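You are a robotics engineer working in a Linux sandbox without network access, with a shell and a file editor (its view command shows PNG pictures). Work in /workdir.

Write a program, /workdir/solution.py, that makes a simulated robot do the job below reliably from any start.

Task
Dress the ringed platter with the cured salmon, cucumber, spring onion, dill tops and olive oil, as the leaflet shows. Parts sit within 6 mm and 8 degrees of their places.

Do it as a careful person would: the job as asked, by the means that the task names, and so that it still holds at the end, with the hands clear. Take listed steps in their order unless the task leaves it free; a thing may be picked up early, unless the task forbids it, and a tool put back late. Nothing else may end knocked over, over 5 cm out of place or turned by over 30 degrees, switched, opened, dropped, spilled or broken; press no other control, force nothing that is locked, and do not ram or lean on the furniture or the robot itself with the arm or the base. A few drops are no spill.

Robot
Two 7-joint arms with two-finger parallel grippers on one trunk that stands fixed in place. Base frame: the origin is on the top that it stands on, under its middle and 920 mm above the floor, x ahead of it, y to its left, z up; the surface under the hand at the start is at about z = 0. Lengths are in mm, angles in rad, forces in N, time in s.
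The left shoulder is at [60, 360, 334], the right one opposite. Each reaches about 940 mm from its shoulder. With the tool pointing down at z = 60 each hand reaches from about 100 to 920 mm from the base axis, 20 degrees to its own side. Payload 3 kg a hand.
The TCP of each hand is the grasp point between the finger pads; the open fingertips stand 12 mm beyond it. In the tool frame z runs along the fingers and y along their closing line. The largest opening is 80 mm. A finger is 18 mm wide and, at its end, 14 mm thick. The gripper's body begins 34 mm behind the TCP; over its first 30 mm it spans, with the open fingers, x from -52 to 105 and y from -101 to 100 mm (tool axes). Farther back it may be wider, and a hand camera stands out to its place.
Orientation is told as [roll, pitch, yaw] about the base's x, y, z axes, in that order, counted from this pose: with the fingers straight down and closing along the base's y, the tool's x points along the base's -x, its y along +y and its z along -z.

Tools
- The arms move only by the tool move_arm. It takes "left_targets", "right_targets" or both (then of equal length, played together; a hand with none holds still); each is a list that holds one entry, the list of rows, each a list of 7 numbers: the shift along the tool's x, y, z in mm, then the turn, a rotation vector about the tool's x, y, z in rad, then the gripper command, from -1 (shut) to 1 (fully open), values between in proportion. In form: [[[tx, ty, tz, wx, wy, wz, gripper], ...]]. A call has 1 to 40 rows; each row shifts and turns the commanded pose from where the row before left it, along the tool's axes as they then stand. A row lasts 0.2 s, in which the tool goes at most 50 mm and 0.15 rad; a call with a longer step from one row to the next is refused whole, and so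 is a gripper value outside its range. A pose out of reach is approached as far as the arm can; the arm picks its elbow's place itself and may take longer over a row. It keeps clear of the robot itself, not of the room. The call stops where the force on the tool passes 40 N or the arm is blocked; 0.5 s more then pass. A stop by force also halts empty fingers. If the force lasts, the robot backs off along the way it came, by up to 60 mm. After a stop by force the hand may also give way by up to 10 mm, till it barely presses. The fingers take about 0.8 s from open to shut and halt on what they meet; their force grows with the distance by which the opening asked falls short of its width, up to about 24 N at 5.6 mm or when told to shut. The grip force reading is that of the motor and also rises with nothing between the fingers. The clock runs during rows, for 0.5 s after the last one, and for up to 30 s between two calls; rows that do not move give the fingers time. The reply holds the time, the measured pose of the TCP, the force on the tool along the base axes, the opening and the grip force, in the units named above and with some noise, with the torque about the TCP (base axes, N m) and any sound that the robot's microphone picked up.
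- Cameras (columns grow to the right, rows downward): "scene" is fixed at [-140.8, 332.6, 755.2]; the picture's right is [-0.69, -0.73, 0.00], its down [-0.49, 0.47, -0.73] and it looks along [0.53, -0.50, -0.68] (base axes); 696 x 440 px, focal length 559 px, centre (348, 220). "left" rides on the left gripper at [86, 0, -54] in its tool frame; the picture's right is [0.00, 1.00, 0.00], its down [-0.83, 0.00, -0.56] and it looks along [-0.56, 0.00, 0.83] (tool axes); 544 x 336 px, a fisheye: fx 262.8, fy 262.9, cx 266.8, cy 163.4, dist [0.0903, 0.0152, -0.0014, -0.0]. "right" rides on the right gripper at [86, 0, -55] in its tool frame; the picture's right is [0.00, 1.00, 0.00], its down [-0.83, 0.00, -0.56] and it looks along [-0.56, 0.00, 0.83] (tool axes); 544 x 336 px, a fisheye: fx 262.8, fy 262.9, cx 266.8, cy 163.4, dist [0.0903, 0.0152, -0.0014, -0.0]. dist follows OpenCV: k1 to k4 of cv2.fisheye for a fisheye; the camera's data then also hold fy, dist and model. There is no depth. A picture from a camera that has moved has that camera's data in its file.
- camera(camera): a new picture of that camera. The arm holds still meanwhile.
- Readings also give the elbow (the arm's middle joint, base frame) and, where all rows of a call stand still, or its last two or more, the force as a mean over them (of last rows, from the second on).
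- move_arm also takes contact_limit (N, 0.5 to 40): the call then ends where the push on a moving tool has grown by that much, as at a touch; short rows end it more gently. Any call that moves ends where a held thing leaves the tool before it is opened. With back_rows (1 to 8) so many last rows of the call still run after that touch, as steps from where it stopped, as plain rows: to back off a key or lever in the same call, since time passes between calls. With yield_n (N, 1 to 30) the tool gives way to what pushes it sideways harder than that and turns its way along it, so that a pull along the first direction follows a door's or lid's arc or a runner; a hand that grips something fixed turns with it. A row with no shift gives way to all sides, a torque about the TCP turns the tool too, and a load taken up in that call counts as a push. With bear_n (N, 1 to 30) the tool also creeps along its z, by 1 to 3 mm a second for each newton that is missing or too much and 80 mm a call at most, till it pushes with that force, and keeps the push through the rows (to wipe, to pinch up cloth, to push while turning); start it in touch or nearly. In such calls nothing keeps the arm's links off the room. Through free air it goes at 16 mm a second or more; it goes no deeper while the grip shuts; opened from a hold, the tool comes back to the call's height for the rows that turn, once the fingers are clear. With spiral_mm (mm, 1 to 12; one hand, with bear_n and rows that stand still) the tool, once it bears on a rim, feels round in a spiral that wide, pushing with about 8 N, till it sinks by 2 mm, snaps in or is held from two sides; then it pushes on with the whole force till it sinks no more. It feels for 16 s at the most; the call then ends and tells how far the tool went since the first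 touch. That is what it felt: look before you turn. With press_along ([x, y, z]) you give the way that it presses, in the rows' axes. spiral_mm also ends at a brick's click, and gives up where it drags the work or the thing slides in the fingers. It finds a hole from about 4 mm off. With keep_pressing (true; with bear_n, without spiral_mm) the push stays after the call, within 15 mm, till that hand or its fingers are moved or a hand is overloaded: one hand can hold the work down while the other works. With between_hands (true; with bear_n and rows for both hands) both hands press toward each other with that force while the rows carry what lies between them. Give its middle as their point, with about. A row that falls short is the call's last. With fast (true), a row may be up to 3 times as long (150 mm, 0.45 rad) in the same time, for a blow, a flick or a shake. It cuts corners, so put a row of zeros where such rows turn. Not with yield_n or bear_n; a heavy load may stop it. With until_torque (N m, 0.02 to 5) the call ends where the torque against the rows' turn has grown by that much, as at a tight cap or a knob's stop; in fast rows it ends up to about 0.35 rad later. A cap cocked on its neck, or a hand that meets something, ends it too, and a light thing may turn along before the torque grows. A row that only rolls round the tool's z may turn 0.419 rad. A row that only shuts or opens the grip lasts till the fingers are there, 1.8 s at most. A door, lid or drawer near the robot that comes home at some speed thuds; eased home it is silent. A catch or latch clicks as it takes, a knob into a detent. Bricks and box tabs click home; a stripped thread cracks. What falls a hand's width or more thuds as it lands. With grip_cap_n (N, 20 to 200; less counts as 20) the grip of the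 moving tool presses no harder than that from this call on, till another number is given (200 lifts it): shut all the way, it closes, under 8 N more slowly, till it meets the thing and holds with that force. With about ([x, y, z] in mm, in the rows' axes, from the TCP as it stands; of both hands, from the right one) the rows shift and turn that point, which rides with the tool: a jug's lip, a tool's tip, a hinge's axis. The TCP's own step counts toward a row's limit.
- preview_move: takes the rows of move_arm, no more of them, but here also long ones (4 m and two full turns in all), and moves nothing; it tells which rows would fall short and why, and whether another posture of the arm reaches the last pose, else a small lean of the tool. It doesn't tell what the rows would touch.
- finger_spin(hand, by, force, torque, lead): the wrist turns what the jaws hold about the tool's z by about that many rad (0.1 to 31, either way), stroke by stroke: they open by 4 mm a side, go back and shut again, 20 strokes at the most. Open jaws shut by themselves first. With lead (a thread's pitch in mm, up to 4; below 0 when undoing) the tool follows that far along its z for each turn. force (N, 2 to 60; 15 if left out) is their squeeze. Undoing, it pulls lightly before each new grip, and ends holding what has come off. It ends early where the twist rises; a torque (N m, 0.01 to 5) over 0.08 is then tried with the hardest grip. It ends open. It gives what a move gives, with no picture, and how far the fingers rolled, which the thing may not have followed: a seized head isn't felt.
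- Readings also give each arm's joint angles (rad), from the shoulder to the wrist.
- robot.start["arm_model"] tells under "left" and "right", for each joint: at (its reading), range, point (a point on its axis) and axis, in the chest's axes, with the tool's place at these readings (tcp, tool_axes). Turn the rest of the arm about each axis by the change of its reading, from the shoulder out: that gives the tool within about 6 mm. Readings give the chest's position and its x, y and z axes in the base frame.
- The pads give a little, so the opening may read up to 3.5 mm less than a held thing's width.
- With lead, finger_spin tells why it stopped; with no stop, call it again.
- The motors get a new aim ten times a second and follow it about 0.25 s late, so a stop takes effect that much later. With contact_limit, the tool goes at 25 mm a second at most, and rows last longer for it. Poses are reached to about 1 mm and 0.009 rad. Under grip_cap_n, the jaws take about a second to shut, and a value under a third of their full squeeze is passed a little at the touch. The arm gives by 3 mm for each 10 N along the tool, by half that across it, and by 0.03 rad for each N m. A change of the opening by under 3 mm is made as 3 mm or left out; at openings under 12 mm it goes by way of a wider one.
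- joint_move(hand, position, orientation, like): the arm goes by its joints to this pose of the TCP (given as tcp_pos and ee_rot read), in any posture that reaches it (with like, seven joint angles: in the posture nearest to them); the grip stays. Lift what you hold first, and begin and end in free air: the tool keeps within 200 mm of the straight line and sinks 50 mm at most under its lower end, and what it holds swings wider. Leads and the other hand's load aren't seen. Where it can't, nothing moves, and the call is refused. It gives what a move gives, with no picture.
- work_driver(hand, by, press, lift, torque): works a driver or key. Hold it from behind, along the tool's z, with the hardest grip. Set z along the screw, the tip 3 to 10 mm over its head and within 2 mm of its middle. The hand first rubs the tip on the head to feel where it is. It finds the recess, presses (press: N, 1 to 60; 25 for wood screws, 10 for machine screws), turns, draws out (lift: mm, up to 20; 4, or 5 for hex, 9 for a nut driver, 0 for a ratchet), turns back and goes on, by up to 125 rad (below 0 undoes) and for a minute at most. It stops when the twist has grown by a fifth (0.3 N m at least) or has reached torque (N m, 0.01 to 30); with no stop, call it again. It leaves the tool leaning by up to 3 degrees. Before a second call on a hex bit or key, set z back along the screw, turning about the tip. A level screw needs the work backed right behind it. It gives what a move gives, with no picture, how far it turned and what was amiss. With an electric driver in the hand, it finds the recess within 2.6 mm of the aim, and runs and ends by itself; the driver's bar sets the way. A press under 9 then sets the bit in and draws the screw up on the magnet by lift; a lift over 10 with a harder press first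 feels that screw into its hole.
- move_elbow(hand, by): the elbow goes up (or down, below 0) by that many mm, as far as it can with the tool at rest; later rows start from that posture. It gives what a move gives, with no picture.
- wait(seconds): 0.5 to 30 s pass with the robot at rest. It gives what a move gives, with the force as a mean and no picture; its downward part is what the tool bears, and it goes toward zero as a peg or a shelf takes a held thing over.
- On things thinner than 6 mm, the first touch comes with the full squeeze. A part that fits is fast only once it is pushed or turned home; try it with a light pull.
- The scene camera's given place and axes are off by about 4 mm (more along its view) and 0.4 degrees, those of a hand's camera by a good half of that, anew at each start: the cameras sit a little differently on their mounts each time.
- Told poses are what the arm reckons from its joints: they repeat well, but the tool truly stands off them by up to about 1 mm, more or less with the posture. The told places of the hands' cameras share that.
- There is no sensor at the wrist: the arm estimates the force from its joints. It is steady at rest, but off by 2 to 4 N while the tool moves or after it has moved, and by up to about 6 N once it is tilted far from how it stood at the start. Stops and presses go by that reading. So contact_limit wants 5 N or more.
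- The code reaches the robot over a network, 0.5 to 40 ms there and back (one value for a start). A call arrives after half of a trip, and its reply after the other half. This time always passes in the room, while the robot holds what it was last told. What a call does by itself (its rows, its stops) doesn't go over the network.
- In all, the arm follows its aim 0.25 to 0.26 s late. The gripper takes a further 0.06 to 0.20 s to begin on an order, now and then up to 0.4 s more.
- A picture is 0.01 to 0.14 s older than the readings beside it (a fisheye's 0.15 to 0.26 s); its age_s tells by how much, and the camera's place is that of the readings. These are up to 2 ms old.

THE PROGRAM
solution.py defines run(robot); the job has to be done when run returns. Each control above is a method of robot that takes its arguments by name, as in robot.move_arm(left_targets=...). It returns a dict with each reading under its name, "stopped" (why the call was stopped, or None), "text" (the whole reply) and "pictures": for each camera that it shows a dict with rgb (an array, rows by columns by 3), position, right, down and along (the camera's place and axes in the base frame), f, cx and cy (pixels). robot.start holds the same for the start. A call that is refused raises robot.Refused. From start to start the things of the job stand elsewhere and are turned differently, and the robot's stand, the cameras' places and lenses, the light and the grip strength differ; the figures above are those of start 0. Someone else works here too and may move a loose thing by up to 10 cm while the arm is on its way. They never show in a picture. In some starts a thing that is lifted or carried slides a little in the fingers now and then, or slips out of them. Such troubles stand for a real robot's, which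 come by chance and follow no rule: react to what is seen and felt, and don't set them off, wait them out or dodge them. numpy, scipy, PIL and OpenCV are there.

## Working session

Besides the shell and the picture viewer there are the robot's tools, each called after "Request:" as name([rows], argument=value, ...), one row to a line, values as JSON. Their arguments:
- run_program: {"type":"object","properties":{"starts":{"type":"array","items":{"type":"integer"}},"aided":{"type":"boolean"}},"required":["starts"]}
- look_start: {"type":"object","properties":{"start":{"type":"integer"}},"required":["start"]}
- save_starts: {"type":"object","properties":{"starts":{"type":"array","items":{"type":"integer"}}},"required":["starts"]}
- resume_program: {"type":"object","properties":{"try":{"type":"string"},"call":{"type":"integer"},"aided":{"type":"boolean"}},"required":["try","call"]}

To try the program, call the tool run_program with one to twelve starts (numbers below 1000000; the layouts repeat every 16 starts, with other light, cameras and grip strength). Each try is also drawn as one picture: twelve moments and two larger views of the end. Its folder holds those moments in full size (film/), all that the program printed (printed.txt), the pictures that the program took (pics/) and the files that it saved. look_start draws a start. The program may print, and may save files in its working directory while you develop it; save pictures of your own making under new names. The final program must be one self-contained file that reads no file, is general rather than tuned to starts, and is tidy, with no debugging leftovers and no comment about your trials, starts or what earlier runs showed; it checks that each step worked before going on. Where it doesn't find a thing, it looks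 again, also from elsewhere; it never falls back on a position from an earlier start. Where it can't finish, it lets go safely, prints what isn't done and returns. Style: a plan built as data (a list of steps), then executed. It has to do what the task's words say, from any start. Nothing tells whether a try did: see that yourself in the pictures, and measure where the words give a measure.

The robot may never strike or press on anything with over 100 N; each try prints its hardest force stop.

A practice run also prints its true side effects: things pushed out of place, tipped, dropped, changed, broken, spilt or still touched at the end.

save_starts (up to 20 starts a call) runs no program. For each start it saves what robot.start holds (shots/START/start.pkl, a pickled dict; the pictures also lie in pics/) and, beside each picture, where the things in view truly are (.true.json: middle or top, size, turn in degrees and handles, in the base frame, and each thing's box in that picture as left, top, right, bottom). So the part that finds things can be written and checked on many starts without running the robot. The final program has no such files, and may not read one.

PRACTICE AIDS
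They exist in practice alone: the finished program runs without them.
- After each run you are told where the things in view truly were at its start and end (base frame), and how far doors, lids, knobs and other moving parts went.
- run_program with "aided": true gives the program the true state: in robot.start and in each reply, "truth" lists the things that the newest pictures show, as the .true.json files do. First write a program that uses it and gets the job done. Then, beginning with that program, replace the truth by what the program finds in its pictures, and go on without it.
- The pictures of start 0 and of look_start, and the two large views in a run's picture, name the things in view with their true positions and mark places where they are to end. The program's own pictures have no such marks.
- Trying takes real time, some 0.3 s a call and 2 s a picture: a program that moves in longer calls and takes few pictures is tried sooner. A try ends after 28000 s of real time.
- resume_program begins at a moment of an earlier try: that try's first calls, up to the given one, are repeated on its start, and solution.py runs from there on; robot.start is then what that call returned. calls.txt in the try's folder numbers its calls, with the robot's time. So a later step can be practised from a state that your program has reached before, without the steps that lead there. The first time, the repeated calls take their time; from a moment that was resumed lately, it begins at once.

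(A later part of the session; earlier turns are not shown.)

```bash
cd /workdir/dev; cat src/52_fit.py src/54_detect.py
```

```text
# ---------------------------------------------------------------- measuring a part

# How far a guess may be off: sideways, in height, in tilt; and how far to search for edges.
Doubt = namedtuple("Doubt", "sideways height tilt reaches")
ROUGH = Doubt(12.0, 4.0, 20 * DEG, (9, 6, 4, 2.5, 2))
CLOSE = Doubt(4.0, 4.0, 12 * DEG, (5, 3, 2))
LEVEL = Doubt(8.0, 0.02, 0.02 * DEG, (5, 3, 2))
HELD = Doubt(3.0, 3.0, 6 * DEG, (7, 5, 3, 2))
SLID = Doubt(2.0, 2.0, 0.02 * DEG, (7, 5, 3, 2))
SOCKETED = Doubt(4.0, 0.02, 1 * DEG, (4, 2))
Edges = namedtuple("Edges", "points spots normals weights")


def silhouette(part, view):
    """Points of the part's frame that outline its colour in the view, and their pixel normals."""
    points = np.vstack([circle(radius, height, 40) for height, radius in part.kind.outline])
    spots = view.project(carried(part.frame, points)).astype(np.float32)
    if part.kind is OIL:
        seen = [cv2.pointPolygonTest(spots[40:] if k < 40 else spots[:40], spot.tolist(), False) > 0
                for k, spot in enumerate(spots)]
        if sum(seen) < 8:
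            return np.zeros((0, 3)), np.zeros((0, 2))
        points, spots = points[seen], spots[seen]
    hull = cv2.convexHull(spots, returnPoints=False)[:, 0]
    hull = np.r_[hull, hull[0]]
    way = np.r_[0, np.cumsum(norm(np.diff(spots[hull], axis=0)))]
    marks = np.linspace(0, way[-1], 72, endpoint=False)
    piece = np.searchsorted(way, marks, "right") - 1
    normals = unit(spots[hull[piece + 1]] - spots[hull[piece]])[:, ::-1] * [1, -1]
    points = np.stack([np.interp(marks, way, column) for column in points[hull].T], -1)
    real = points[:, 2] < (part.kind.outline[-1][0] - 0.1 if part.kind.slender else np.inf)
    return points[real], normals[real]


def colour_edges(part, view, reach):
    """Where the part's colour ends, searched across its expected outline."""
    points, normals = silhouette(part, view)
    spots = view.project(carried(part.frame, points))
    size = view.pixel_size(part.middle)
    steps = np.arange(-int(2 * reach / size) - 8, int(2 * reach / size) + 9) / 2
    lines = spots[:, None] + steps[:, None] * normals[:, None]
    kernel = np.r_[np.ones(6), 0, -np.ones(6)] / 6

    def filtered(values, weights):
        return ndimage.correlate1d(values, weights, axis=1, mode="nearest")

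    colours = sample(view.rgb, lines)
    if part.kind is ONION:  # its stalk fades from green to white
        contrast = norm(filtered(np.sqrt(colours / view.lens.white), kernel))
        fall = filtered(sample(view.mask("stalk"), lines), kernel.clip(0)) * np.tanh(4 * contrast)
    else:
        fall = filtered(sample(view.mask(part.kind.colour), lines), kernel)
    best = (fall * (1 - 0.5 * (steps / steps[-1]) ** 2)).argmax(1)
    change = norm(ndimage.gaussian_filter1d(colours, 1.2, axis=1, order=1))
    change = change ** 4 * np.exp(-((steps - steps[best, None] + 0.3) / 1.7) ** 2) + 1e-12
    spots = spots + ((change * steps).sum(1) / change.sum(1))[:, None] * normals
    return Edges(points, spots, normals, ramp(fall[np.arange(len(best)), best], 0.25, 0.6))


def rim_band(part, view, reach):
    """Where the bright rim on top of a cup or dish is seen."""
    height, radius, width = part.kind.rim
    outward = circle(1.0, 0, 48)
    steps = np.arange(-reach - width, reach + width + 0.01, 0.25)
    lines = view.project(carried(part.frame, outward[:, None] * (radius + steps)[:, None]
                                 + height * UP))
    level = np.sqrt(sample(view.rgb, lines) @ ([0.0, 0.4, 0.6] / view.lens.white))
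    rise = ndimage.gaussian_filter1d(level, 2.0, order=1, mode="nearest")
    half = round(2 * width)
    band = np.sqrt(np.maximum(rise[:, :-2 * half], 0) * np.maximum(-rise[:, 2 * half:], 0))
    band *= 1 - 0.5 * (steps[half:-half] / steps[half]) ** 2
    spots = lines[np.arange(len(lines)), half + band.argmax(1)]
    ring = lines[:, len(steps) // 2]
    along = unit(np.roll(ring, 1, 0) - np.roll(ring, -1, 0))
    return Edges(radius * outward + height * UP, spots, along[:, ::-1] * [1, -1],
                 ramp(band.max(1), 0.004, 0.015))


def seen_edges(part, view, scene, reach, but):
    """All edges of the part that nothing hides in the view."""
    found = [colour_edges(part, view, reach)]
    if part.kind.rim and angle_between(view.eye - part.at(part.kind.height), part.axis) < 62 * DEG:
        found.append(rim_band(part, view, reach))
    edges = Edges(*(np.concatenate(column) for column in zip(*found)))
    points = carried(part.frame, edges.points)
    clear = view.shows(points) & view.shows(points, edges.spots)
    clear &= ~scene.hides(points, view.eye, but)
    return Edges(*(column[clear] for column in edges))


def fit(guess, views, scene, doubt, but=()):
    """The part as the views show it, and the share of its edges that bear this out."""
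    scales = np.array([doubt.sideways, doubt.sideways, doubt.height, doubt.tilt, doubt.tilt])
    across = guess.frame[:3, :2]

    def changed(values):
        change = values * scales
        spin = rotation_matrix(across @ change[3:])
        return pose(guess.middle + change[:3], spin) @ pose(-guess.middle)

    def misses(values, seen):
        frame = changed(values)
        return np.concatenate([((view.project(carried(frame, edges.points)) - edges.spots)
                                * edges.normals).sum(-1) / blur for view, edges, blur in seen])

    values = np.zeros(5)
    for reach in doubt.reaches:
        part, seen = guess.moved(changed(values)), []
        back = inverse(changed(values)) @ part.frame
        for view in views:
            edges = seen_edges(part, view, scene, reach, but)
            blur = np.hypot(0.7, 0.6 / view.pixel_size(part.middle))
            seen.append((view, edges._replace(points=carried(back, edges.points)), blur))
        if sum(len(edges.points) for _, edges, _ in seen) < 12:
            return guess, 0.0
        weights = np.concatenate([edges.weights for _, edges, _ in seen])
        for _ in range(4):
            miss = misses(values, seen)
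            slopes = np.stack([misses(values + 0.01 * e, seen) - miss for e in np.eye(5)], 1) / 0.01
            trust = 0.2 * weights / (1 + (miss / (0.6 * reach)) ** 2)
            values = values - np.linalg.solve(slopes.T * trust @ slopes + np.eye(5),
                                              slopes.T * trust @ miss + values)
    agreement = weights * np.exp(-(misses(values, seen) / 2) ** 2)
    return guess.moved(changed(values)), agreement.mean()


def overlaps(parts, views, scene, but=()):
    """How well each of some accounts of one part covers the patch of its colour, from 0 to 1."""
    shared, joint = np.zeros(len(parts)), np.full(len(parts), 1e-6)
    for view in views:
        drawn = np.zeros((len(parts), *view.rgb.shape[:2]), np.uint8)
        for image, part in zip(drawn, parts):
            crown = [circle(radius, height, 12) for height, radius in part.kind.crown]
            for points in [silhouette(part, view)[0], np.reshape(crown, (-1, 3))]:
                points = carried(part.frame, points)
                points = points[scene.rack_distance(points) > -1]
                if len(points):
                    spots = (8 * view.project(points)).astype(np.int32)
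                    cv2.fillConvexPoly(image, cv2.convexHull(spots), 1, shift=3)
        size = view.pixel_size(parts[0].middle)
        window = cv2.dilate(drawn.max(0), np.ones((3, 3)), iterations=1 + int(9 / size))
        window = (window * view.unexplained(scene, but) > 0) & (view.clear_depth > 1000)
        seen, drawn = view.mask(parts[0].kind.colour)[window], drawn[:, window]
        shared += size * np.minimum(drawn, seen).sum(1)
        joint += size * np.maximum(drawn, seen).sum(1)
    return shared / joint
# ---------------------------------------------------------------- finding parts

VOXEL = 4.0
FAIR_AGREEMENT = 0.45


def carve(views, points, colour, scene):
    """How surely each point lies in something of the colour that is none of the known parts."""
    flat = points.reshape(-1, 3)
    hits, misses, open_ = np.zeros(len(flat)), np.zeros(len(flat)), np.arange(len(flat))
    for view in views:
        spots = view.project(flat[open_])
        shown = view.shows(flat[open_], spots)
        weight = sample(view.unexplained(scene), spots[shown])
        value = sample(cv2.dilate(view.mask(colour), np.ones((2, 2))), spots[shown] + 0.5)
        hits[open_[shown]] += weight * value
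        misses[open_[shown]] += weight * (1 - value)
        open_ = open_[misses[open_] < 3.5 + 2 * hits[open_]]
    return (hits / (hits + misses + 0.01) * ramp(hits, 1.0, 1.5)).reshape(points.shape[:-1])


def best_views(views, point, count=5):
    """Views that show the surroundings of the point from near by and from different sides."""
    around = point + circle(22, 0, 8)
    worth = np.array([view.shows(around).mean() ** 2 / view.pixel_size(point) for view in views])
    lines = np.array([view.eye - point for view in views])
    chosen = []
    while len(chosen) < count and worth.max() > 0.01:
        chosen.append(views[worth.argmax()])
        worth *= ramp(angle_between(lines, lines[worth.argmax()]), 0, 30 * DEG)
    return chosen


def face_colours(part, views, height, radii):
    """Colours on rings across the part at that height, from the view that faces them best."""
    outward = part.axis * np.sign(height - part.kind.height / 2)
    points = carried(part.frame, circle(np.array(radii)[:, None, None], height, 36))
    facing = [np.cos(angle_between(view.eye - part.middle, outward)) * view.shows(points).mean()
              for view in views]
    view = views[np.argmax(facing)]
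    return sample(view.rgb, view.project(points)) * 100 / view.lens.white


def paleness(part, views):
    """How pale the green on top of the part is: a cup's cut face is, a curl's skin is not."""
    r, g, b = np.moveaxis(face_colours(part, views, 25, (15, 17, 19, 21)), -1, 0)
    return np.median((b / (g + 5) * (b < 0.9 * g)).max(0))


def turned_round(part):
    return Part(part.kind, part.at(part.kind.outline[-1][0]), -part.axis)


def flat_end_down(part, views):
    """A lying salmon roll, with its foot at the end that is smooth."""
    roughness = [np.log(face_colours(part, views, height, (7, 9, 11))[..., 0] + 6).std()
                 for height, _ in part.kind.outline]
    return part if roughness[0] < roughness[1] else turned_round(part)


def drooping(part, views, scene, but):
    """A dill top in the rack, leaning to the side to which its head spreads."""
    sides = unit(np.cross(UP, [view.eye - part.middle for view in views]))
    steps, offsets = np.arange(-22, 23), []
    for view, side in zip(views, sides):
        points = part.at(np.arange(45, 95)[:, None, None]) + steps[:, None] * side
        green = sample(view.mask("green") * view.unexplained(scene, but), view.project(points))
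        offsets.append((green @ steps).sum() / (green.sum() + 1))
    axis = unit(UP + 3 * DEG * unit(np.linalg.lstsq(sides, offsets, rcond=0.1)[0]))
    return Part(part.kind, part.at(28) - 28 * axis, axis)


def settled(part, views, scene, but=()):
    """A part that seems to stand level or in the rack, taken as standing exactly so."""
    if part.kind.slender:
        if part.tilt < 25 * DEG:
            foot = np.r_[part.middle[:2], RACK_FLOOR]
            if scene.rack_distance(foot[None])[0] < 0:
                part = fit(Part(part.kind, foot, UP), views, scene, SOCKETED, but)[0]
                return drooping(part, views, scene, but) if part.kind is DILL else part
        return part
    ground = scene.support(part.foot[None])[0]
    ends = np.array([part.foot, part.at(part.kind.height)])
    lying = np.r_[part.middle[:2], ground + part.kind.outline[0][1]]
    if abs(part.axis[2]) < 0.2 and norm(part.middle - lying) < 4 and not np.ptp(scene.support(ends)):
        axis = unit(part.axis * [1, 1, 0])
        return Part(part.kind, lying - axis * part.kind.height / 2, axis)
    level = np.ptp(scene.support(part.foot + circle(0.3 * part.kind.radius, 0, 8))) == 0
    if part.tilt > (10 if level else 6) * DEG or abs(part.foot[2] - ground) > 3.5:
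        return part
    if scene.support(part.foot + circle(part.kind.radius - 2, 0, 16)).max() > ground:
        return part
    return fit(Part(part.kind, np.r_[part.middle[:2], ground], UP), views, scene, LEVEL, but)[0]


def round_part_at(middle, kind, views, scene):
    """The best account of a round part at about that place, and how well it agrees."""
    def attempt(kind, axis):
        return fit(Part(kind, middle - axis * kind.height / 2, axis), views, scene, ROUGH)

    part, agreement = attempt(kind, UP)
    if kind is CURL:
        cup, as_cup = attempt(CUP, UP)
        if paleness(part, views) + as_cup - agreement > 0.22:
            part, agreement = cup, as_cup
    if kind is SALMON or part.kind is CURL and agreement < 0.55:
        lying = max((attempt(kind, axis) for axis in circle(1.0, 0, 8)[:4]), key=lambda f: f[1])
        if lying[1] > agreement + 0.04:
            part, agreement = lying
    if part.tilt > 130 * DEG:
        part = turned_round(part)
    return part, agreement


def find_round_parts(views, scene, points, kind):
    """Enter in the scene the parts of the kind's colour and size that it lacks."""
    filled = carve(views, points, kind.colour, scene) * scene.may_hold_part(points)
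    sides = np.array([1.25 * kind.radius, 1.25 * kind.radius, 4 if kind is OIL else 16]) / VOXEL
    if kind is OIL:
        sides[:2] = 4
    solid = ndimage.uniform_filter(filled, sides.round()) > 0.68
    score = ndimage.gaussian_filter(filled, kind.radius / VOXEL / 2, mode="constant") * solid
    raised = points[..., 2] - scene.support(points[:, :, :1]) - kind.height / 2
    score *= np.where(np.abs(raised) < 6, 2, 1)
    while score.max() > 0:
        index = np.unravel_index(score.argmax(), score.shape)
        middle = points[index] - UP * (raised[index] if abs(raised[index]) < 6 else 0)
        score *= norm((points - middle) * [1, 1, 0.4]) > 1.3 * kind.radius
        part, agreement = round_part_at(middle, kind, best_views(views, middle), scene)
        part.agreement = agreement
        if agreement > FAIR_AGREEMENT and scene.has_room_for(part):
            scene.parts.append(part)


def longest_streak(filled, points):
    """The two ends of the best filled straight line of voxels, or None."""
    seeds = np.argwhere(filled > 0.6)
    if not len(seeds):
        return None
    seeds = seeds[::1 + len(seeds) // 1500]
    rise = (np.arange(300) + 0.5) / 300
    ways = heading(2.4 * np.arange(300)) * np.sqrt(1 - rise ** 2)[:, None] + rise[:, None] * UP
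    soft = 0.7 * filled + 0.3 * ndimage.gaussian_filter(filled, 1.0)

    def along(seed, way, steps):
        index = seed[..., None, :] + way[..., None, :] * steps[:, None]
        return ndimage.map_coordinates(soft, np.moveaxis(index, -1, 0), order=1)

    score = along(seeds[:, None], ways, np.linspace(-6.5, 6.5, 10)).mean(-1)
    k, j = np.unravel_index(score.argmax(), score.shape)
    if score[k, j] < 0.33:
        return None
    steps = np.arange(0, 14, 0.5)
    ends = [sign * steps[np.cumsum(along(seeds[k], sign * ways[j], steps) - 0.3).argmax()]
            for sign in (-1, 1)]
    return [points[tuple(seeds[k])] + VOXEL * end * ways[j] for end in ends]


def find_parts_in_rack(views, scene, points):
    """Enter in the scene the parts in the holes of the rack that it lacks."""
    for foot in carried(scene.rack, np.array([(x, 0, RACK_FLOOR) for x in RACK_HOLES])):
        stalk = foot + circle(1.5, 0, 4) + UP * np.arange(26, 56, 3)[:, None, None]
        if (norm(points[..., 0, :] - foot).min() < 10 and scene.has_room_for(Part(ONION, foot, UP))
                and carve(views, stalk, "green", scene).mean() > 0.5):
            near = best_views(views, foot + 40 * UP)
            guesses = [fit(Part(kind, foot, UP), near, scene, SOCKETED)[0] for kind in (ONION, DILL)]
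            cover = overlaps(guesses, near, scene)
            if cover.max() > 0.25:
                scene.parts.append(guesses[cover.argmax()])
                guesses[cover.argmax()].cover = cover


def find_slender_parts(views, scene, points):
    """Enter in the scene the onion brushes and dill tops that it lacks."""
    filled = carve(views, points, "green", scene) * scene.may_hold_part(points)
    while (ends := longest_streak(filled, points)) is not None:
        middle, axis = np.mean(ends, 0), unit(ends[1] - ends[0] + 1e-3 * UP)
        near = best_views(views, middle)
        guesses = [Part(kind, head - way * (kind.height + 1), way) for kind in (ONION, DILL)
                   for head, way in zip(ends, (-axis, axis))]
        guesses = [fit(guess, near, scene, ROUGH)[0] for guess in guesses]
        guesses = [replace(guess, foot=guess.at(shift)) for guess in guesses
                   for shift in range(-32, 25, 4)]
        cover = overlaps(guesses, near, scene)
        part, agreement = fit(guesses[cover.argmax()], near, scene, CLOSE)
        part.cover = cover.reshape(4,-1).max(1)
        streak = Part(ONION, middle - axis * ONION.height / 2, axis)
        filled *= streak.distance(points) > 1
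        part.agreement = agreement
        if agreement > FAIR_AGREEMENT and scene.has_room_for(part):
            scene.parts.append(part)
            left = filled > 0.1
            filled[left] = carve(views, points[left], "green", scene)


def find_parts(views, scene, low, high):
    """Enter in the scene all parts between two corners of the counter that it lacks."""
    points = np.stack(np.mgrid[low[0]:high[0]:VOXEL, low[1]:high[1]:VOXEL, 2:96:VOXEL], -1)
    known = len(scene.parts)
    for kind in (CURL, SALMON, OIL):
        find_round_parts(views, scene, points, kind)
    if scene.rack is not None:
        find_parts_in_rack(views, scene, points)
    find_slender_parts(views, scene, points)
    for part in scene.parts[known:]:
        measure(part, views, scene)
    for part in scene.parts[known:][::-1]:
        if not scene.has_room_for(part):
            scene.parts.remove(part)


def is_gone(part, views, scene):
    """Whether a view has a free sight of where the part was, and does not show it there."""
    if part.kind.slender:
        core = np.array([part.at(h) for h in np.linspace(4, 0.85 * part.kind.height, 16)])
    else:
        height = part.kind.outline[0][0] + 3 if part.kind is OIL else 0.75 * part.kind.height
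        core = carried(part.frame, circle(0.55 * part.kind.radius, height, 16))
    shares = []
    for view in views:
        free = view.shows(core) & ~scene.hides(core, view.eye, [part])
        if free.sum() > 5:
            mask = cv2.dilate(view.mask(part.kind.colour), np.ones((5, 5)))
            shares.append(sample(mask, view.project(core[free])).mean())
    return bool(shares) and np.mean(shares) < 0.6


def measure(part, views, scene):
    """Bring a part of the scene up to date, and tell whether the views bear it out."""
    views = best_views(views, part.middle)
    found, agreement = fit(part, views, scene, CLOSE, [part])
    part.agreement = agreement
    if agreement < FAIR_AGREEMENT:
        return False
    found = settled(found, views, scene, [part])
    part.foot, part.axis = found.foot, found.axis
    return True


def measure_seated(part, views, scene):
    """The same for a part that was set into another; a slender one can only tip in its hole."""
    found, agreement = fit(part, views, scene, LEVEL, [part])
    needed = 0.3 if part.kind is OIL else FAIR_AGREEMENT  # its rim hardly shows against white
    if agreement < needed or is_gone(part, views, scene):
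        return False
    if part.kind.slender:
        height = 17.0 if part.kind is DILL else 0.0  # a round foot slides the other way
        pivot = part.at(height)
        part.axis = unit(found.at(part.kind.outline[-1][0] - 4) - pivot)
        part.foot = pivot - height * part.axis
    else:
        part.foot = found.foot
    return True
```

```bash
cd /workdir/dev; cat src/60_arm.py src/80_lookout.py
```

```text
# ---------------------------------------------------------------- moving an arm

BODY_MARGIN = 33.0    # what the robot keeps between its own links
ROOM_MARGIN = 18.0    # kept from the things on the counter while travelling
TRAVEL_FLOOR = 50.0   # nothing travels lower than this
TOUCH_FORCE = 6.0
JOINT_WEIGHTS = np.array([1.0, 1.0, 1.0, 1.0, 0.7, 0.7, 0.45])
EASY_POSTURE = np.array([0, -0.3, 0, 2.3, 0, 1.1, 0])


def spill_room(tools, load):
    """By how many more degrees the load may tilt in each tool pose."""
    if load is None or load.kind is not OIL:
        return np.full(tools.shape[:-2], 180.0)
    return 9 - angle_between(tools[..., :3, :3] @ load.axis, UP) / DEG


class Arm:
    """One arm of the robot: its readings, its moves and the checks before them."""

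    def __init__(self, robot, side, scene):
        self.robot, self.side, self.scene = robot, side, scene
        self.other = None
        self.load = None   # the part in the fingers, in the tool frame
        self.opening = 80.0       # the opening that frees that part
        self.error = np.zeros(3)  # how far the tool was last seen to stand off its reading
        self.shunned = []  # tool poses at which a grasp went wrong
        self.claimed = []  # postures that the other arm has to leave free
        start = robot.start
        self.chain = Chain(start["arm_model"][side], np.array(start["chest position"]))
        scene.columns.append(self.chain.shoulder[:2])
        self.read(start)
        self.asked_gap = min(self.gap, 80.0)
        self.lens = Lens(start["pictures"][side])
        self.mount = inverse(self.tool) @ camera_pose(start["pictures"][side])
        self.fixtures = np.vstack([MAST, [*start["pictures"]["scene"]["position"], 25]])
        self.parked = EASY_POSTURE + [0, -0.25, 0, 0, 0, 0.25, 0]
        self.parked[0] = 0.8 * self.chain.signs[0] * np.sign(self.chain.shoulder[1])
        self.random = np.random.default_rng(0)

    def read(self, reply):
        turned = Rotation.from_euler("xyz", reply[f"{self.side}_ee_rot"]).as_matrix()
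        self.tool = pose(reply[f"{self.side}_tcp_pos"], turned @ DOWNWARD)
        self.q = np.array(reply[f"{self.side}_joint angles"])
        self.gap = reply[f"{self.side}_finger_gap"]
        self.grip_force = reply[f"{self.side}_grip_force"]
        return reply

    # -- checks

    def other_balls(self, *postures):
        """The bulk of the rest of the robot, with the other arm in all of the postures."""
        chain = self.other.chain
        return np.vstack([np.c_[chain.balls(q), chain.radii] for q in postures] + [self.fixtures])

    def body_gap(self, q, *other_postures):
        """The least gap between this arm and the rest of the robot, for each posture."""
        chain, rest = self.chain, self.other_balls(*other_postures)
        balls = chain.balls(q)
        moving = chain.owner >= 2
        return np.minimum(chain.own_gap(balls),
                          ball_gap(balls[..., moving, :], chain.radii[moving],
                                   rest[:, :3], rest[:, 3]))

    def column_gap(self, tools):
        hand = self.chain.hand
        return (self.scene.column_distance(carried(tools, hand[:, :3])) - hand[:, 3]).min(-1)

    def link_gap(self, q):
        """The least gap between the links behind the hand and the things on the counter."""
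        links = (self.chain.owner >= 3) & (self.chain.owner <= 7)
        gaps = self.scene.distance(self.chain.balls(q)[..., links, :]) - self.chain.radii[links]
        return gaps.min(-1)

    def hand_gaps(self, tools, opening, but=()):
        """The least gaps of the fingers and of the hand's body, for each tool pose."""
        hand = self.chain.hand
        fingers = self.scene.distance(carried(tools, finger_points(opening)), but)
        body = self.scene.distance(carried(tools, hand[:, :3]), but) - hand[:, 3]
        return fingers.min(-1), body.min(-1)

    def fits_at(self, tool):
        """Whether the wrist and the hand's body are clear in a tool pose near the present one."""
        wrist = (self.chain.owner >= 5) & (self.chain.owner <= 7)
        balls = carried(tool @ inverse(self.tool), self.chain.balls(self.q)[wrist])
        gaps = self.scene.distance(balls) - self.chain.radii[wrist]
        return min(gaps.min(), self.hand_gaps(tool, self.opening)[1]) > 0

    def travel_room(self, tools, load, but=()):
        """By how much the hand and its load exceed the room that they need to travel."""
        fingers = beads([((0, -46, 0), (0, 46, 0), 13)])
        balls = np.vstack([self.chain.hand, fingers] + ([load.balls()] if load else []))
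        points = carried(tools, balls[:, :3])
        room = np.minimum(self.scene.distance(points, but) - ROOM_MARGIN,
                          points[..., 2] - TRAVEL_FLOOR)
        return (room - balls[:, 3]).min(-1)

    def headroom(self):
        """How far the hand can sink before it or its load meets something."""
        drops = np.arange(0.0, 600.0)
        balls = np.vstack([self.chain.hand, self.load.balls()])
        tools = shifted(self.tool, -drops[:, None] * UP)
        gaps = (self.scene.distance(carried(tools, balls[:, :3])) - balls[:, 3]).min(-1)
        return drops[np.argmax(np.minimum(gaps, self.hand_gaps(tools, self.opening)[0]) < 2)]

    def slack(self, q):
        """By how much each posture exceeds all margins for travelling."""
        tools = self.chain.tool_pose(q)
        return np.stack([self.body_gap(q, self.other.q, *self.other.claimed) - BODY_MARGIN,
                         self.link_gap(q) - ROOM_MARGIN, self.travel_room(tools, self.load),
                         spill_room(tools, self.load)], -1)

    def ranked_postures(self, tools, costs, near):
        """Postures for the tool poses, the handiest first, in batches of (postures, numbers)."""
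        for best in batches(np.argsort(costs)[:min(1000, np.isfinite(costs).sum())], 250):
            q, index = self.chain.postures(tools[best])
            way = norm((q - near) * JOINT_WEIGHTS)
            strain = 0.5 * np.abs(q[:, 2]) + 0.25 * np.abs(q[:, 4])
            strain += 3 * np.maximum(0.35 - self.chain.leeway(q), 0)
            for batch in batches(np.argsort(costs[best[index]] + 0.5 * way + strain)[:4000], 40):
                yield q[batch], best[index[batch]]

    # -- travelling by the joints

    def route(self, goal):
        """Postures that lead to the goal by straight joint moves, or None."""
        floor = np.minimum(self.slack(np.array([self.q, goal])).min(0) - 2, -2)

        def passable(a, b):
            q = np.linspace(a, b, 3 + int(norm((b - a) * JOINT_WEIGHTS) / 0.04))
            path = self.chain.tool_pose(q)[:, :3, 3]
            stray = norm(path - np.linspace(path[0], path[-1], len(path))).max()
            sink = min(path[0, 2], path[-1, 2]) - path[:, 2].min()
            return stray < 150 and sink < 30 and (self.slack(q) > floor).all()

        if passable(self.q, goal):
            return [goal]
        ends = np.array([self.q, goal])
        outward = unit((self.chain.tool_pose(ends)[:, :3, 3] - self.chain.shoulder) * [1, 1, 0])
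        nodes = [ends, EASY_POSTURE[None]]
        for shift in (UP * 120, UP * 60 + outward * 120):
            raised = self.chain.follow(ends, shift, 3)[0][:, 1:]
            nodes.append(np.linspace(raised[0], raised[1], 5).reshape(-1, 7))
        nodes = np.vstack(nodes)
        spread = self.random.uniform(0.05, 0.5, (400, 1)) * self.random.normal(size=(400, 7))
        extra = np.vstack([nodes[2:], self.level_postures(ends),
                           nodes[self.random.integers(len(nodes), size=400)] + spread])
        extra = extra[self.chain.leeway(extra) > 0.08]
        nodes = np.vstack([ends, extra[(self.slack(extra) > 0).all(-1)]])
        lengths = norm((nodes[:, None] - nodes) * JOINT_WEIGHTS)
        costs = lengths + 0.15 * lengths ** 2 + 0.3
        costs[0, 1] = costs[1, 0] = np.inf
        checked = set()
        for _ in range(400):
            total, before = dijkstra(costs, indices=0, return_predecessors=True)
            if np.isinf(total[1]):
                break
            path = [1]
            while path[0] != 0:
                path.insert(0, before[path[0]])
            for a, b in zip(path, path[1:]):
                if (a, b) not in checked and not passable(nodes[a], nodes[b]):
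                    costs[a, b] = costs[b, a] = np.inf
                    break
                checked.add((a, b))
            else:
                return list(nodes[path[1:]])
        return None

    def level_postures(self, ends):
        """Postures above the way between two others, with the tool tilted as at its end."""
        between = ends[0] + self.random.uniform(size=(40, 1)) * (ends[1] - ends[0])
        tools, upward = self.chain.tool_pose(between), self.chain.tool_pose(ends[1])[2, :3]
        level = [swing(rotation @ upward, UP) @ rotation for rotation in tools[:, :3, :3]]
        spins = turn(UP, self.random.uniform(-1.45, 1.45, 40) ** 3)
        places = tools[:, :3, 3] + self.random.uniform((0, -40, 10), (90, 40, 80), (40, 3))
        q, index = self.chain.postures(pose(places, spins @ level))
        return q[np.argsort(norm((q - between[index]) * JOINT_WEIGHTS))[:160:2]]

    def joint_move(self, q, halvings=3):
        """Go to the posture in one move, or in shorter ones where the robot refuses that."""
        tool = self.chain.tool_pose(q)
        angles = Rotation.from_matrix(tool[:3, :3] @ DOWNWARD).as_euler("xyz")
        try:
            reply = self.robot.joint_move(hand=self.side, position=tool[:3, 3].tolist(),
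                                          orientation=angles.tolist(), like=q.tolist())
        except self.robot.Refused as refusal:
            if not halvings:
                raise Setback(f"the {self.side} arm refused a move: {refusal}") from None
            self.joint_move((self.q + q) / 2, halvings - 1)
            self.joint_move(q, halvings - 1)
        else:
            if self.read(reply)["stopped"]:
                raise Setback(f"the {self.side} arm {reply['stopped']}")

    def travel(self, goal):
        route = self.route(goal)
        if route is None:
            raise Setback(f"no clear way for the {self.side} arm")
        for q in route:
            self.joint_move(q)

    def travel_to_any(self, tools, costs):
        """Go to the handiest of the tool poses that is clear, and return its number."""
        setback, tries = Setback(f"no clear posture for the {self.side} arm"), 0
        roomy = (self.travel_room(tools, self.load) > 4) & (self.column_gap(tools) > BODY_MARGIN)
        hand, rest = self.chain.hand[::2], self.other_balls(self.other.q, *self.other.claimed)
        for batch in batches(np.flatnonzero(roomy), 500):
            gaps = ball_gap(carried(tools[batch], hand[:, :3]), hand[:, 3], rest[:, :3], rest[:, 3])
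            roomy[batch] = gaps > BODY_MARGIN + 6
        for q, index in self.ranked_postures(tools, np.where(roomy, costs, np.inf), self.q):
            clear = np.flatnonzero((self.slack(q) > 4).all(-1))
            if len(clear):
                try:
                    self.travel(q[clear[0]])
                    return index[clear[0]]
                except Setback as reason:
                    setback, tries = reason, tries + 1
                    if tries == 3:
                        break
        raise setback

    def park(self):
        """Go high up to the arm's own side, unless it is there."""
        if np.abs(self.q - self.parked).max() > 0.2:
            self.travel(self.parked)

    def take_the_floor(self):
        """Get the other arm out of the way."""
        try:
            self.other.park()
        except Setback:
            self.park()
            self.other.park()

    # -- straight moves and the grip

    def rows(self, target):
        """Rows for a straight move from where the tool is."""
        change = inverse(self.tool) @ target
        spin = rotation_vector(change[:3, :3])
        count = int(np.clip(np.ceil(max(norm(change[:3, 3]) / 5, norm(spin) / 0.05)), 1, 40))
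        return [[*(rotation_matrix(-spin * k / count) @ change[:3, 3] / count).tolist(),
                 *(spin / count).tolist(), self.asked_gap / 40 - 1] for k in range(count)]

    def play(self, rows, **options):
        return self.read(self.robot.move_arm(**{f"{self.side}_targets": [rows]}, **options))

    def move(self, target):
        """Go straight to the target, unless a touch stops the tool twice at the same place.

        Returns by how much the tool stays short of it.
        """
        short = np.inf
        for _ in range(5):
            stopped = self.play(self.rows(target), contact_limit=TOUCH_FORCE)["stopped"]
            before, short = short, norm((target - self.tool)[:3, 3])
            if short < (1.5 if stopped else 0.4) or short > before - 1.5:
                break
        return short

    def set_gap(self, gap):
        self.asked_gap = float(np.clip(gap, 0, 80))
        self.play([[0, 0, 0, 0, 0, 0, self.asked_gap / 40 - 1]])

    def squeeze(self, holds):
        """Close on a part, each time a little further, till the fingers hold it.

        The jaws press hard once the opening asked lies a millimetre under the one they reach.
        """
        width, bite, force = holds.pinch
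        gap = width - bite
        for _ in range(20):
            self.set_gap(gap)
            if self.grip_force > force:
                self.asked_gap = min(gap, self.gap + 0.8)
                return
            gap = self.gap - (0.75 if self.grip_force > 0.4 else 1.2)
            if gap < width / 2:
                break
            self.set_gap(min(holds.opening, gap + 11))
        self.set_gap(holds.opening)
        raise Setback("the fingers found nothing to hold")

    def has_grip(self):
        if self.grip_force < 1:
            self.read(self.robot.wait(seconds=0.5))
        return self.grip_force > 0.6

    def check_grip(self):
        if not self.has_grip():
            raise Setback("it has slipped out of the fingers")

    # -- looking

    def look(self):
        self.read(self.robot.wait(seconds=0.5))
        picture = self.robot.camera(camera=self.side)["pictures"][self.side]
        own = self.chain.owner <= 5
        bodies = np.vstack([np.c_[self.chain.balls(self.q), self.chain.radii][own],
                            self.other_balls(self.other.q)])
        return View(picture, self.lens, self.tool, self.gap, bodies)

    def look_down(self, eye, bearing):
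        """A picture straight down from `eye`, its long side about along the bearing."""
        options = [(side + off, lean) for side in (-90, 90) for off in (-30, 0, 30)
                   for lean in (38, 25)]
        rotations = np.array([attitude(bearing + yaw * DEG, lean * DEG) for yaw, lean in options])
        costs = np.array([abs(abs(yaw) - 90) / 20 - lean / 10 for yaw, lean in options])
        self.travel_to_any(pose(eye - rotations @ self.mount[:3, 3], rotations), costs)
        return self.look()

    def look_at(self, target, distance, slant, unlike=(), toward=()):
        self.go_to_see(target, distance, slant, unlike, toward)
        return self.look()

    def go_to_see(self, target, distance, slant, unlike, toward):
        """Aim the camera at the target from about that far, and about `slant` off the vertical.

        It looks from another side than the views in `unlike`, and by preference from
        one of the sides in `toward`.
        """
        options = [(heading(side * DEG), step) for side in range(0, 360, 20) for step in range(7)]
        sides, steps = (np.array(column) for column in zip(*options))
        slants = np.interp(steps, (0, 4), (slant, max(slant, 58 * DEG)))[:, None]
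        lines = np.sin(slants) * sides + np.cos(slants) * UP
        eyes = target + lines * (distance * (1 + 0.12 * steps))[:, None]
        costs = 1.2 * steps
        if len(toward):
            costs += 4 * np.min([angle_between(sides, side) for side in toward], 0) ** 2
        for view in unlike:
            costs += 9 * np.maximum(1.3 * slant - angle_between(lines, view.eye - target), 0)
        sight = target + np.linspace(0.3, 1, 12)[:, None] * (eyes - target)[:, None]
        costs += 20 * (self.scene.column_distance(sight).min(-1) < 25)
        hand = self.other.chain.hand
        costs += 6 * (ball_gap(sight, 0, carried(self.other.tool, hand[:, :3]), hand[:, 3]) < 10)
        if self.scene.leaflet is not None:
            costs += 20 * (self.scene.leaflet_distance(sight).min(-1) < 10)
            aimed_at = [part for part in self.scene.parts if norm(part.middle - target) < 20]
            near = target + circle(12, -3, 6)
            costs += [4 * self.scene.hides(near, eye, aimed_at).mean() for eye in eyes]
        turns = [(attitude(yaw * DEG, lean * DEG), abs(lean) / 80)
                 for yaw in range(0, 360, 20) for lean in range(-48, 49, 16)]
        rotations = np.array([rotation for rotation, _ in turns])
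        tools = pose(eyes[:, None] - rotations @ self.mount[:3, 3], rotations)
        spot = self.lens.project(carried(inverse(tools @ self.mount), target[None])[..., 0, :])
        off = norm((spot - self.lens.centre - (0, 5)) / (190, 85))
        costs = costs[:, None] + [cost for _, cost in turns] + off ** 2
        self.travel_to_any(tools[off < 1], costs[off < 1])
# ---------------------------------------------------------------- keeping track of the counter

SURVEY_HEIGHT, SWEEP_HEIGHT = 440.0, 290.0
# Where to look for the platter: ahead of the robot first, then farther to the sides.
SURVEY_SPOTS = [[(480, -400), (340, -280), (480, -130), (340, 20)],
                [(480, 150), (340, 280), (340, -560)]]
# Where to look for the parts, counted from the platter.
SWEEP_SPOTS = [(130, -280), (-70, -330), (-40, -200), (130, -100), (-80, -10), (130, 80),
               (-100, 170), (170, 260), (-60, 330), (200, 370)]


class Lookout:
    """Maps the counter with the hand cameras and keeps the map up to date."""

    def __init__(self, arms, scene):
        self.arms, self.scene = arms, scene
        self.sweeps = 0
        self.platter_lost = False

    def survey(self):
        arm, scene, views = self.arms[0], self.scene, []
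        arm.take_the_floor()
        for spots in SURVEY_SPOTS:
            views += self.views_down([(x, y, SURVEY_HEIGHT) for x, y in spots], 90 * DEG)
            if self.find_platter(views):
                break
        else:
            raise Setback("the ringed platter is not to be seen")
        self.sweep(views)
        scene.unknown = 0.0

    def views_down(self, eyes, bearing):
        """Pictures straight down from as many of the places as a hand can reach."""
        views = []
        for eye in eyes:
            for arm in self.arms:
                with suppress(Setback):
                    arm.take_the_floor()
                    views.append(arm.look_down(np.array(eye, float), bearing))
                    break
        return views

    def find_platter(self, views):
        """Enter the platter and the leaflet in the scene, and tell whether they were found."""
        scene = self.scene
        for middle, _ in sorted(find_discs(views), key=lambda disc: abs(disc[1] - PLATTER_RADIUS)):
            for arm in self.arms:
                arm.lens.white = platter_white(views, middle)
            leaflet = find_leaflet(views, middle)
            if leaflet is not None:
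                scene.platter, scene.leaflet, scene.unknown = pose(middle), leaflet, DILL.height
                if self.calibrate(views):
                    return True
        return False

    def calibrate(self, survey):
        """Calibrate both cameras on the disc taken for the platter; tell whether it has rings."""
        scene, views = self.scene, list(survey)
        for arm in self.arms[::-1]:
            arm.take_the_floor()
            own = []
            for distance, slant in ((270, 15), (200, 35), (200, 35), (220, 30)):
                target = scene.platter[:3, 3] + PLATTER_RIM * UP
                with suppress(Setback):
                    own.append(arm.look_at(target, distance, slant * DEG, own[1:]))
            views += own
        lenses = [arm.lens for arm in self.arms if any(view.lens is arm.lens for view in views)]
        middle, scene.platter_radius = fit_rim(views, scene.platter[:3, 3], lenses)
        for lens in lenses:
            lens.white = platter_white([view for view in views if view.lens is lens], middle)
        for view in views:
            view.masks.clear()
        clearness, bearing = ring_pattern(views[len(survey):], middle)
        scene.platter = pose(middle, turn(UP, bearing))
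        return clearness > 0.04

    def sweep(self, earlier=()):
        """Look over the whole counter, from other places each time, and map it anew."""
        scene = self.scene
        middle = scene.platter[:3, 3] + 30 * min(self.sweeps, 1) * heading(2.4 * self.sweeps)
        self.sweeps += 1
        views = self.views_down([middle + (x, y, SWEEP_HEIGHT) for x, y in SWEEP_SPOTS], 0)
        views += earlier
        scene.rack = find_rack(views, scene)
        map_surfaces(views, scene)
        self.review(views, (90, middle[1] - 370), (760, middle[1] + 440))

    def review(self, views, low, high):
        """Between two corners, forget the loose parts that are gone and enter the new ones."""
        scene = self.scene
        for part in scene.loose_parts():
            inside = (part.middle[:2] > low).all() and (part.middle[:2] < high).all()
            if inside and is_gone(part, best_views(views, part.middle), scene):
                scene.parts.remove(part)
        find_parts(views, scene, low, high)

    def views_of(self, point, distance, slant, sides):
        """A picture of the point for each entry of `sides`, which lists the sides to prefer."""
        views = []
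        right, left = self.arms
        far = norm(point - right.chain.shoulder) > norm(point - left.chain.shoulder) + 130
        for toward in sides:
            for arm in (left, right) if right.load or far and not left.load else (right, left):
                with suppress(Setback):
                    arm.take_the_floor()
                    views.append(arm.look_at(point, distance, slant, views, toward))
                    break
        if len(views) < 2:
            raise Setback("no camera gets a look at a place")
        return views

    def platter_views(self, arms):
        """A picture from each of the hands where it is, set right by the platter's rim."""
        views = [arm.look() for arm in arms]
        errors = [register(view, self.scene) for view in views]
        for arm, error in zip(arms, errors):
            arm.error = np.zeros(3) if error is None else error
        self.platter_lost = len(views) > 1 and all(error is None for error in errors)
        if self.platter_lost:
            raise Setback("the platter is not where it was")
        return views

    def views_round(self, point, distance=200):
        """Pictures of a point on the platter from three sides, set right by its rim."""
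        views = self.views_of(point, distance, 45 * DEG, [()] * 3)
        for view in views:
            register(view, self.scene)
        return views

    def find_platter_again(self):
        scene, old = self.scene, self.scene.platter
        views = self.views_of(old[:3, 3], 330, 20 * DEG, [()] * 3)
        for middle, _ in find_discs(views):
            if norm(middle - old[:3, 3]) < 150:
                scene.platter = pose(middle, turn(UP, ring_pattern(views, middle)[1]))
                self.platter_lost = False
        for part in set(scene.parts) - set(scene.loose_parts()):
            part.foot = part.moved(scene.platter @ inverse(old)).foot

    def look_over_platter(self):
        """Take back the steps whose parts are no longer on the platter."""
        views = self.views_round(self.scene.platter[:3, 3] + 30 * UP, 260)
        for part in self.scene.parts:
            if part.step and is_gone(part, views, self.scene):
                part.step = None

    def search_round(self, point):
        views = self.views_of(point * [1, 1, 0], 240, 28 * DEG, [()] * 4)
        self.review(views, point[:2] - 150, point[:2] + 150)

    def inspect(self, part):
        """Look closely at where the part was; return the part that is there now, or None."""
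        scene, middle = self.scene, part.middle
        views = self.views_of(middle, 175, 32 * DEG, [()] * 3)
        scene.parts.remove(part)
        self.review(views, middle[:2] - 125, middle[:2] + 125)
        found = min(scene.loose_parts(), key=lambda other: norm(other.middle - middle), default=None)
        if found is None or norm(found.middle - middle) > 20:
            if is_gone(part, views, scene) or not measure(part, views, scene):
                return None
            scene.parts.append(found := part)
        found.inspected, found.failures = True, part.failures
        if found.kind is SALMON and found.tilt > 60 * DEG:
            views = self.views_of(middle, 150, 55 * DEG, [[found.axis], [-found.axis]])
            turned = flat_end_down(found, views)
            found.foot, found.axis = turned.foot, turned.axis
        return found

    def inspect_lookalikes(self, kind):
        for part in self.scene.loose_parts():
            alike = (part.kind.colour, part.kind.slender) == (kind.colour, kind.slender)
            if alike and not part.inspected and part in self.scene.parts:
                self.inspect(part)
            if self.scene.loose_parts(kind):
                return

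    def find(self, kind, near):
        """A loose part of the kind, freshly measured."""
        searches = [self.sweep, lambda: self.inspect_lookalikes(kind)]
        for _ in range(10):
            loose = self.scene.loose_parts(kind)
            if loose:
                part = self.inspect(min(loose, key=lambda p: (p.failures, norm(p.middle - near))))
                if part and part.kind is kind:
                    return part
            elif searches:
                searches.pop(0)()
        raise Setback(f"no {kind.name} is to be seen")
```

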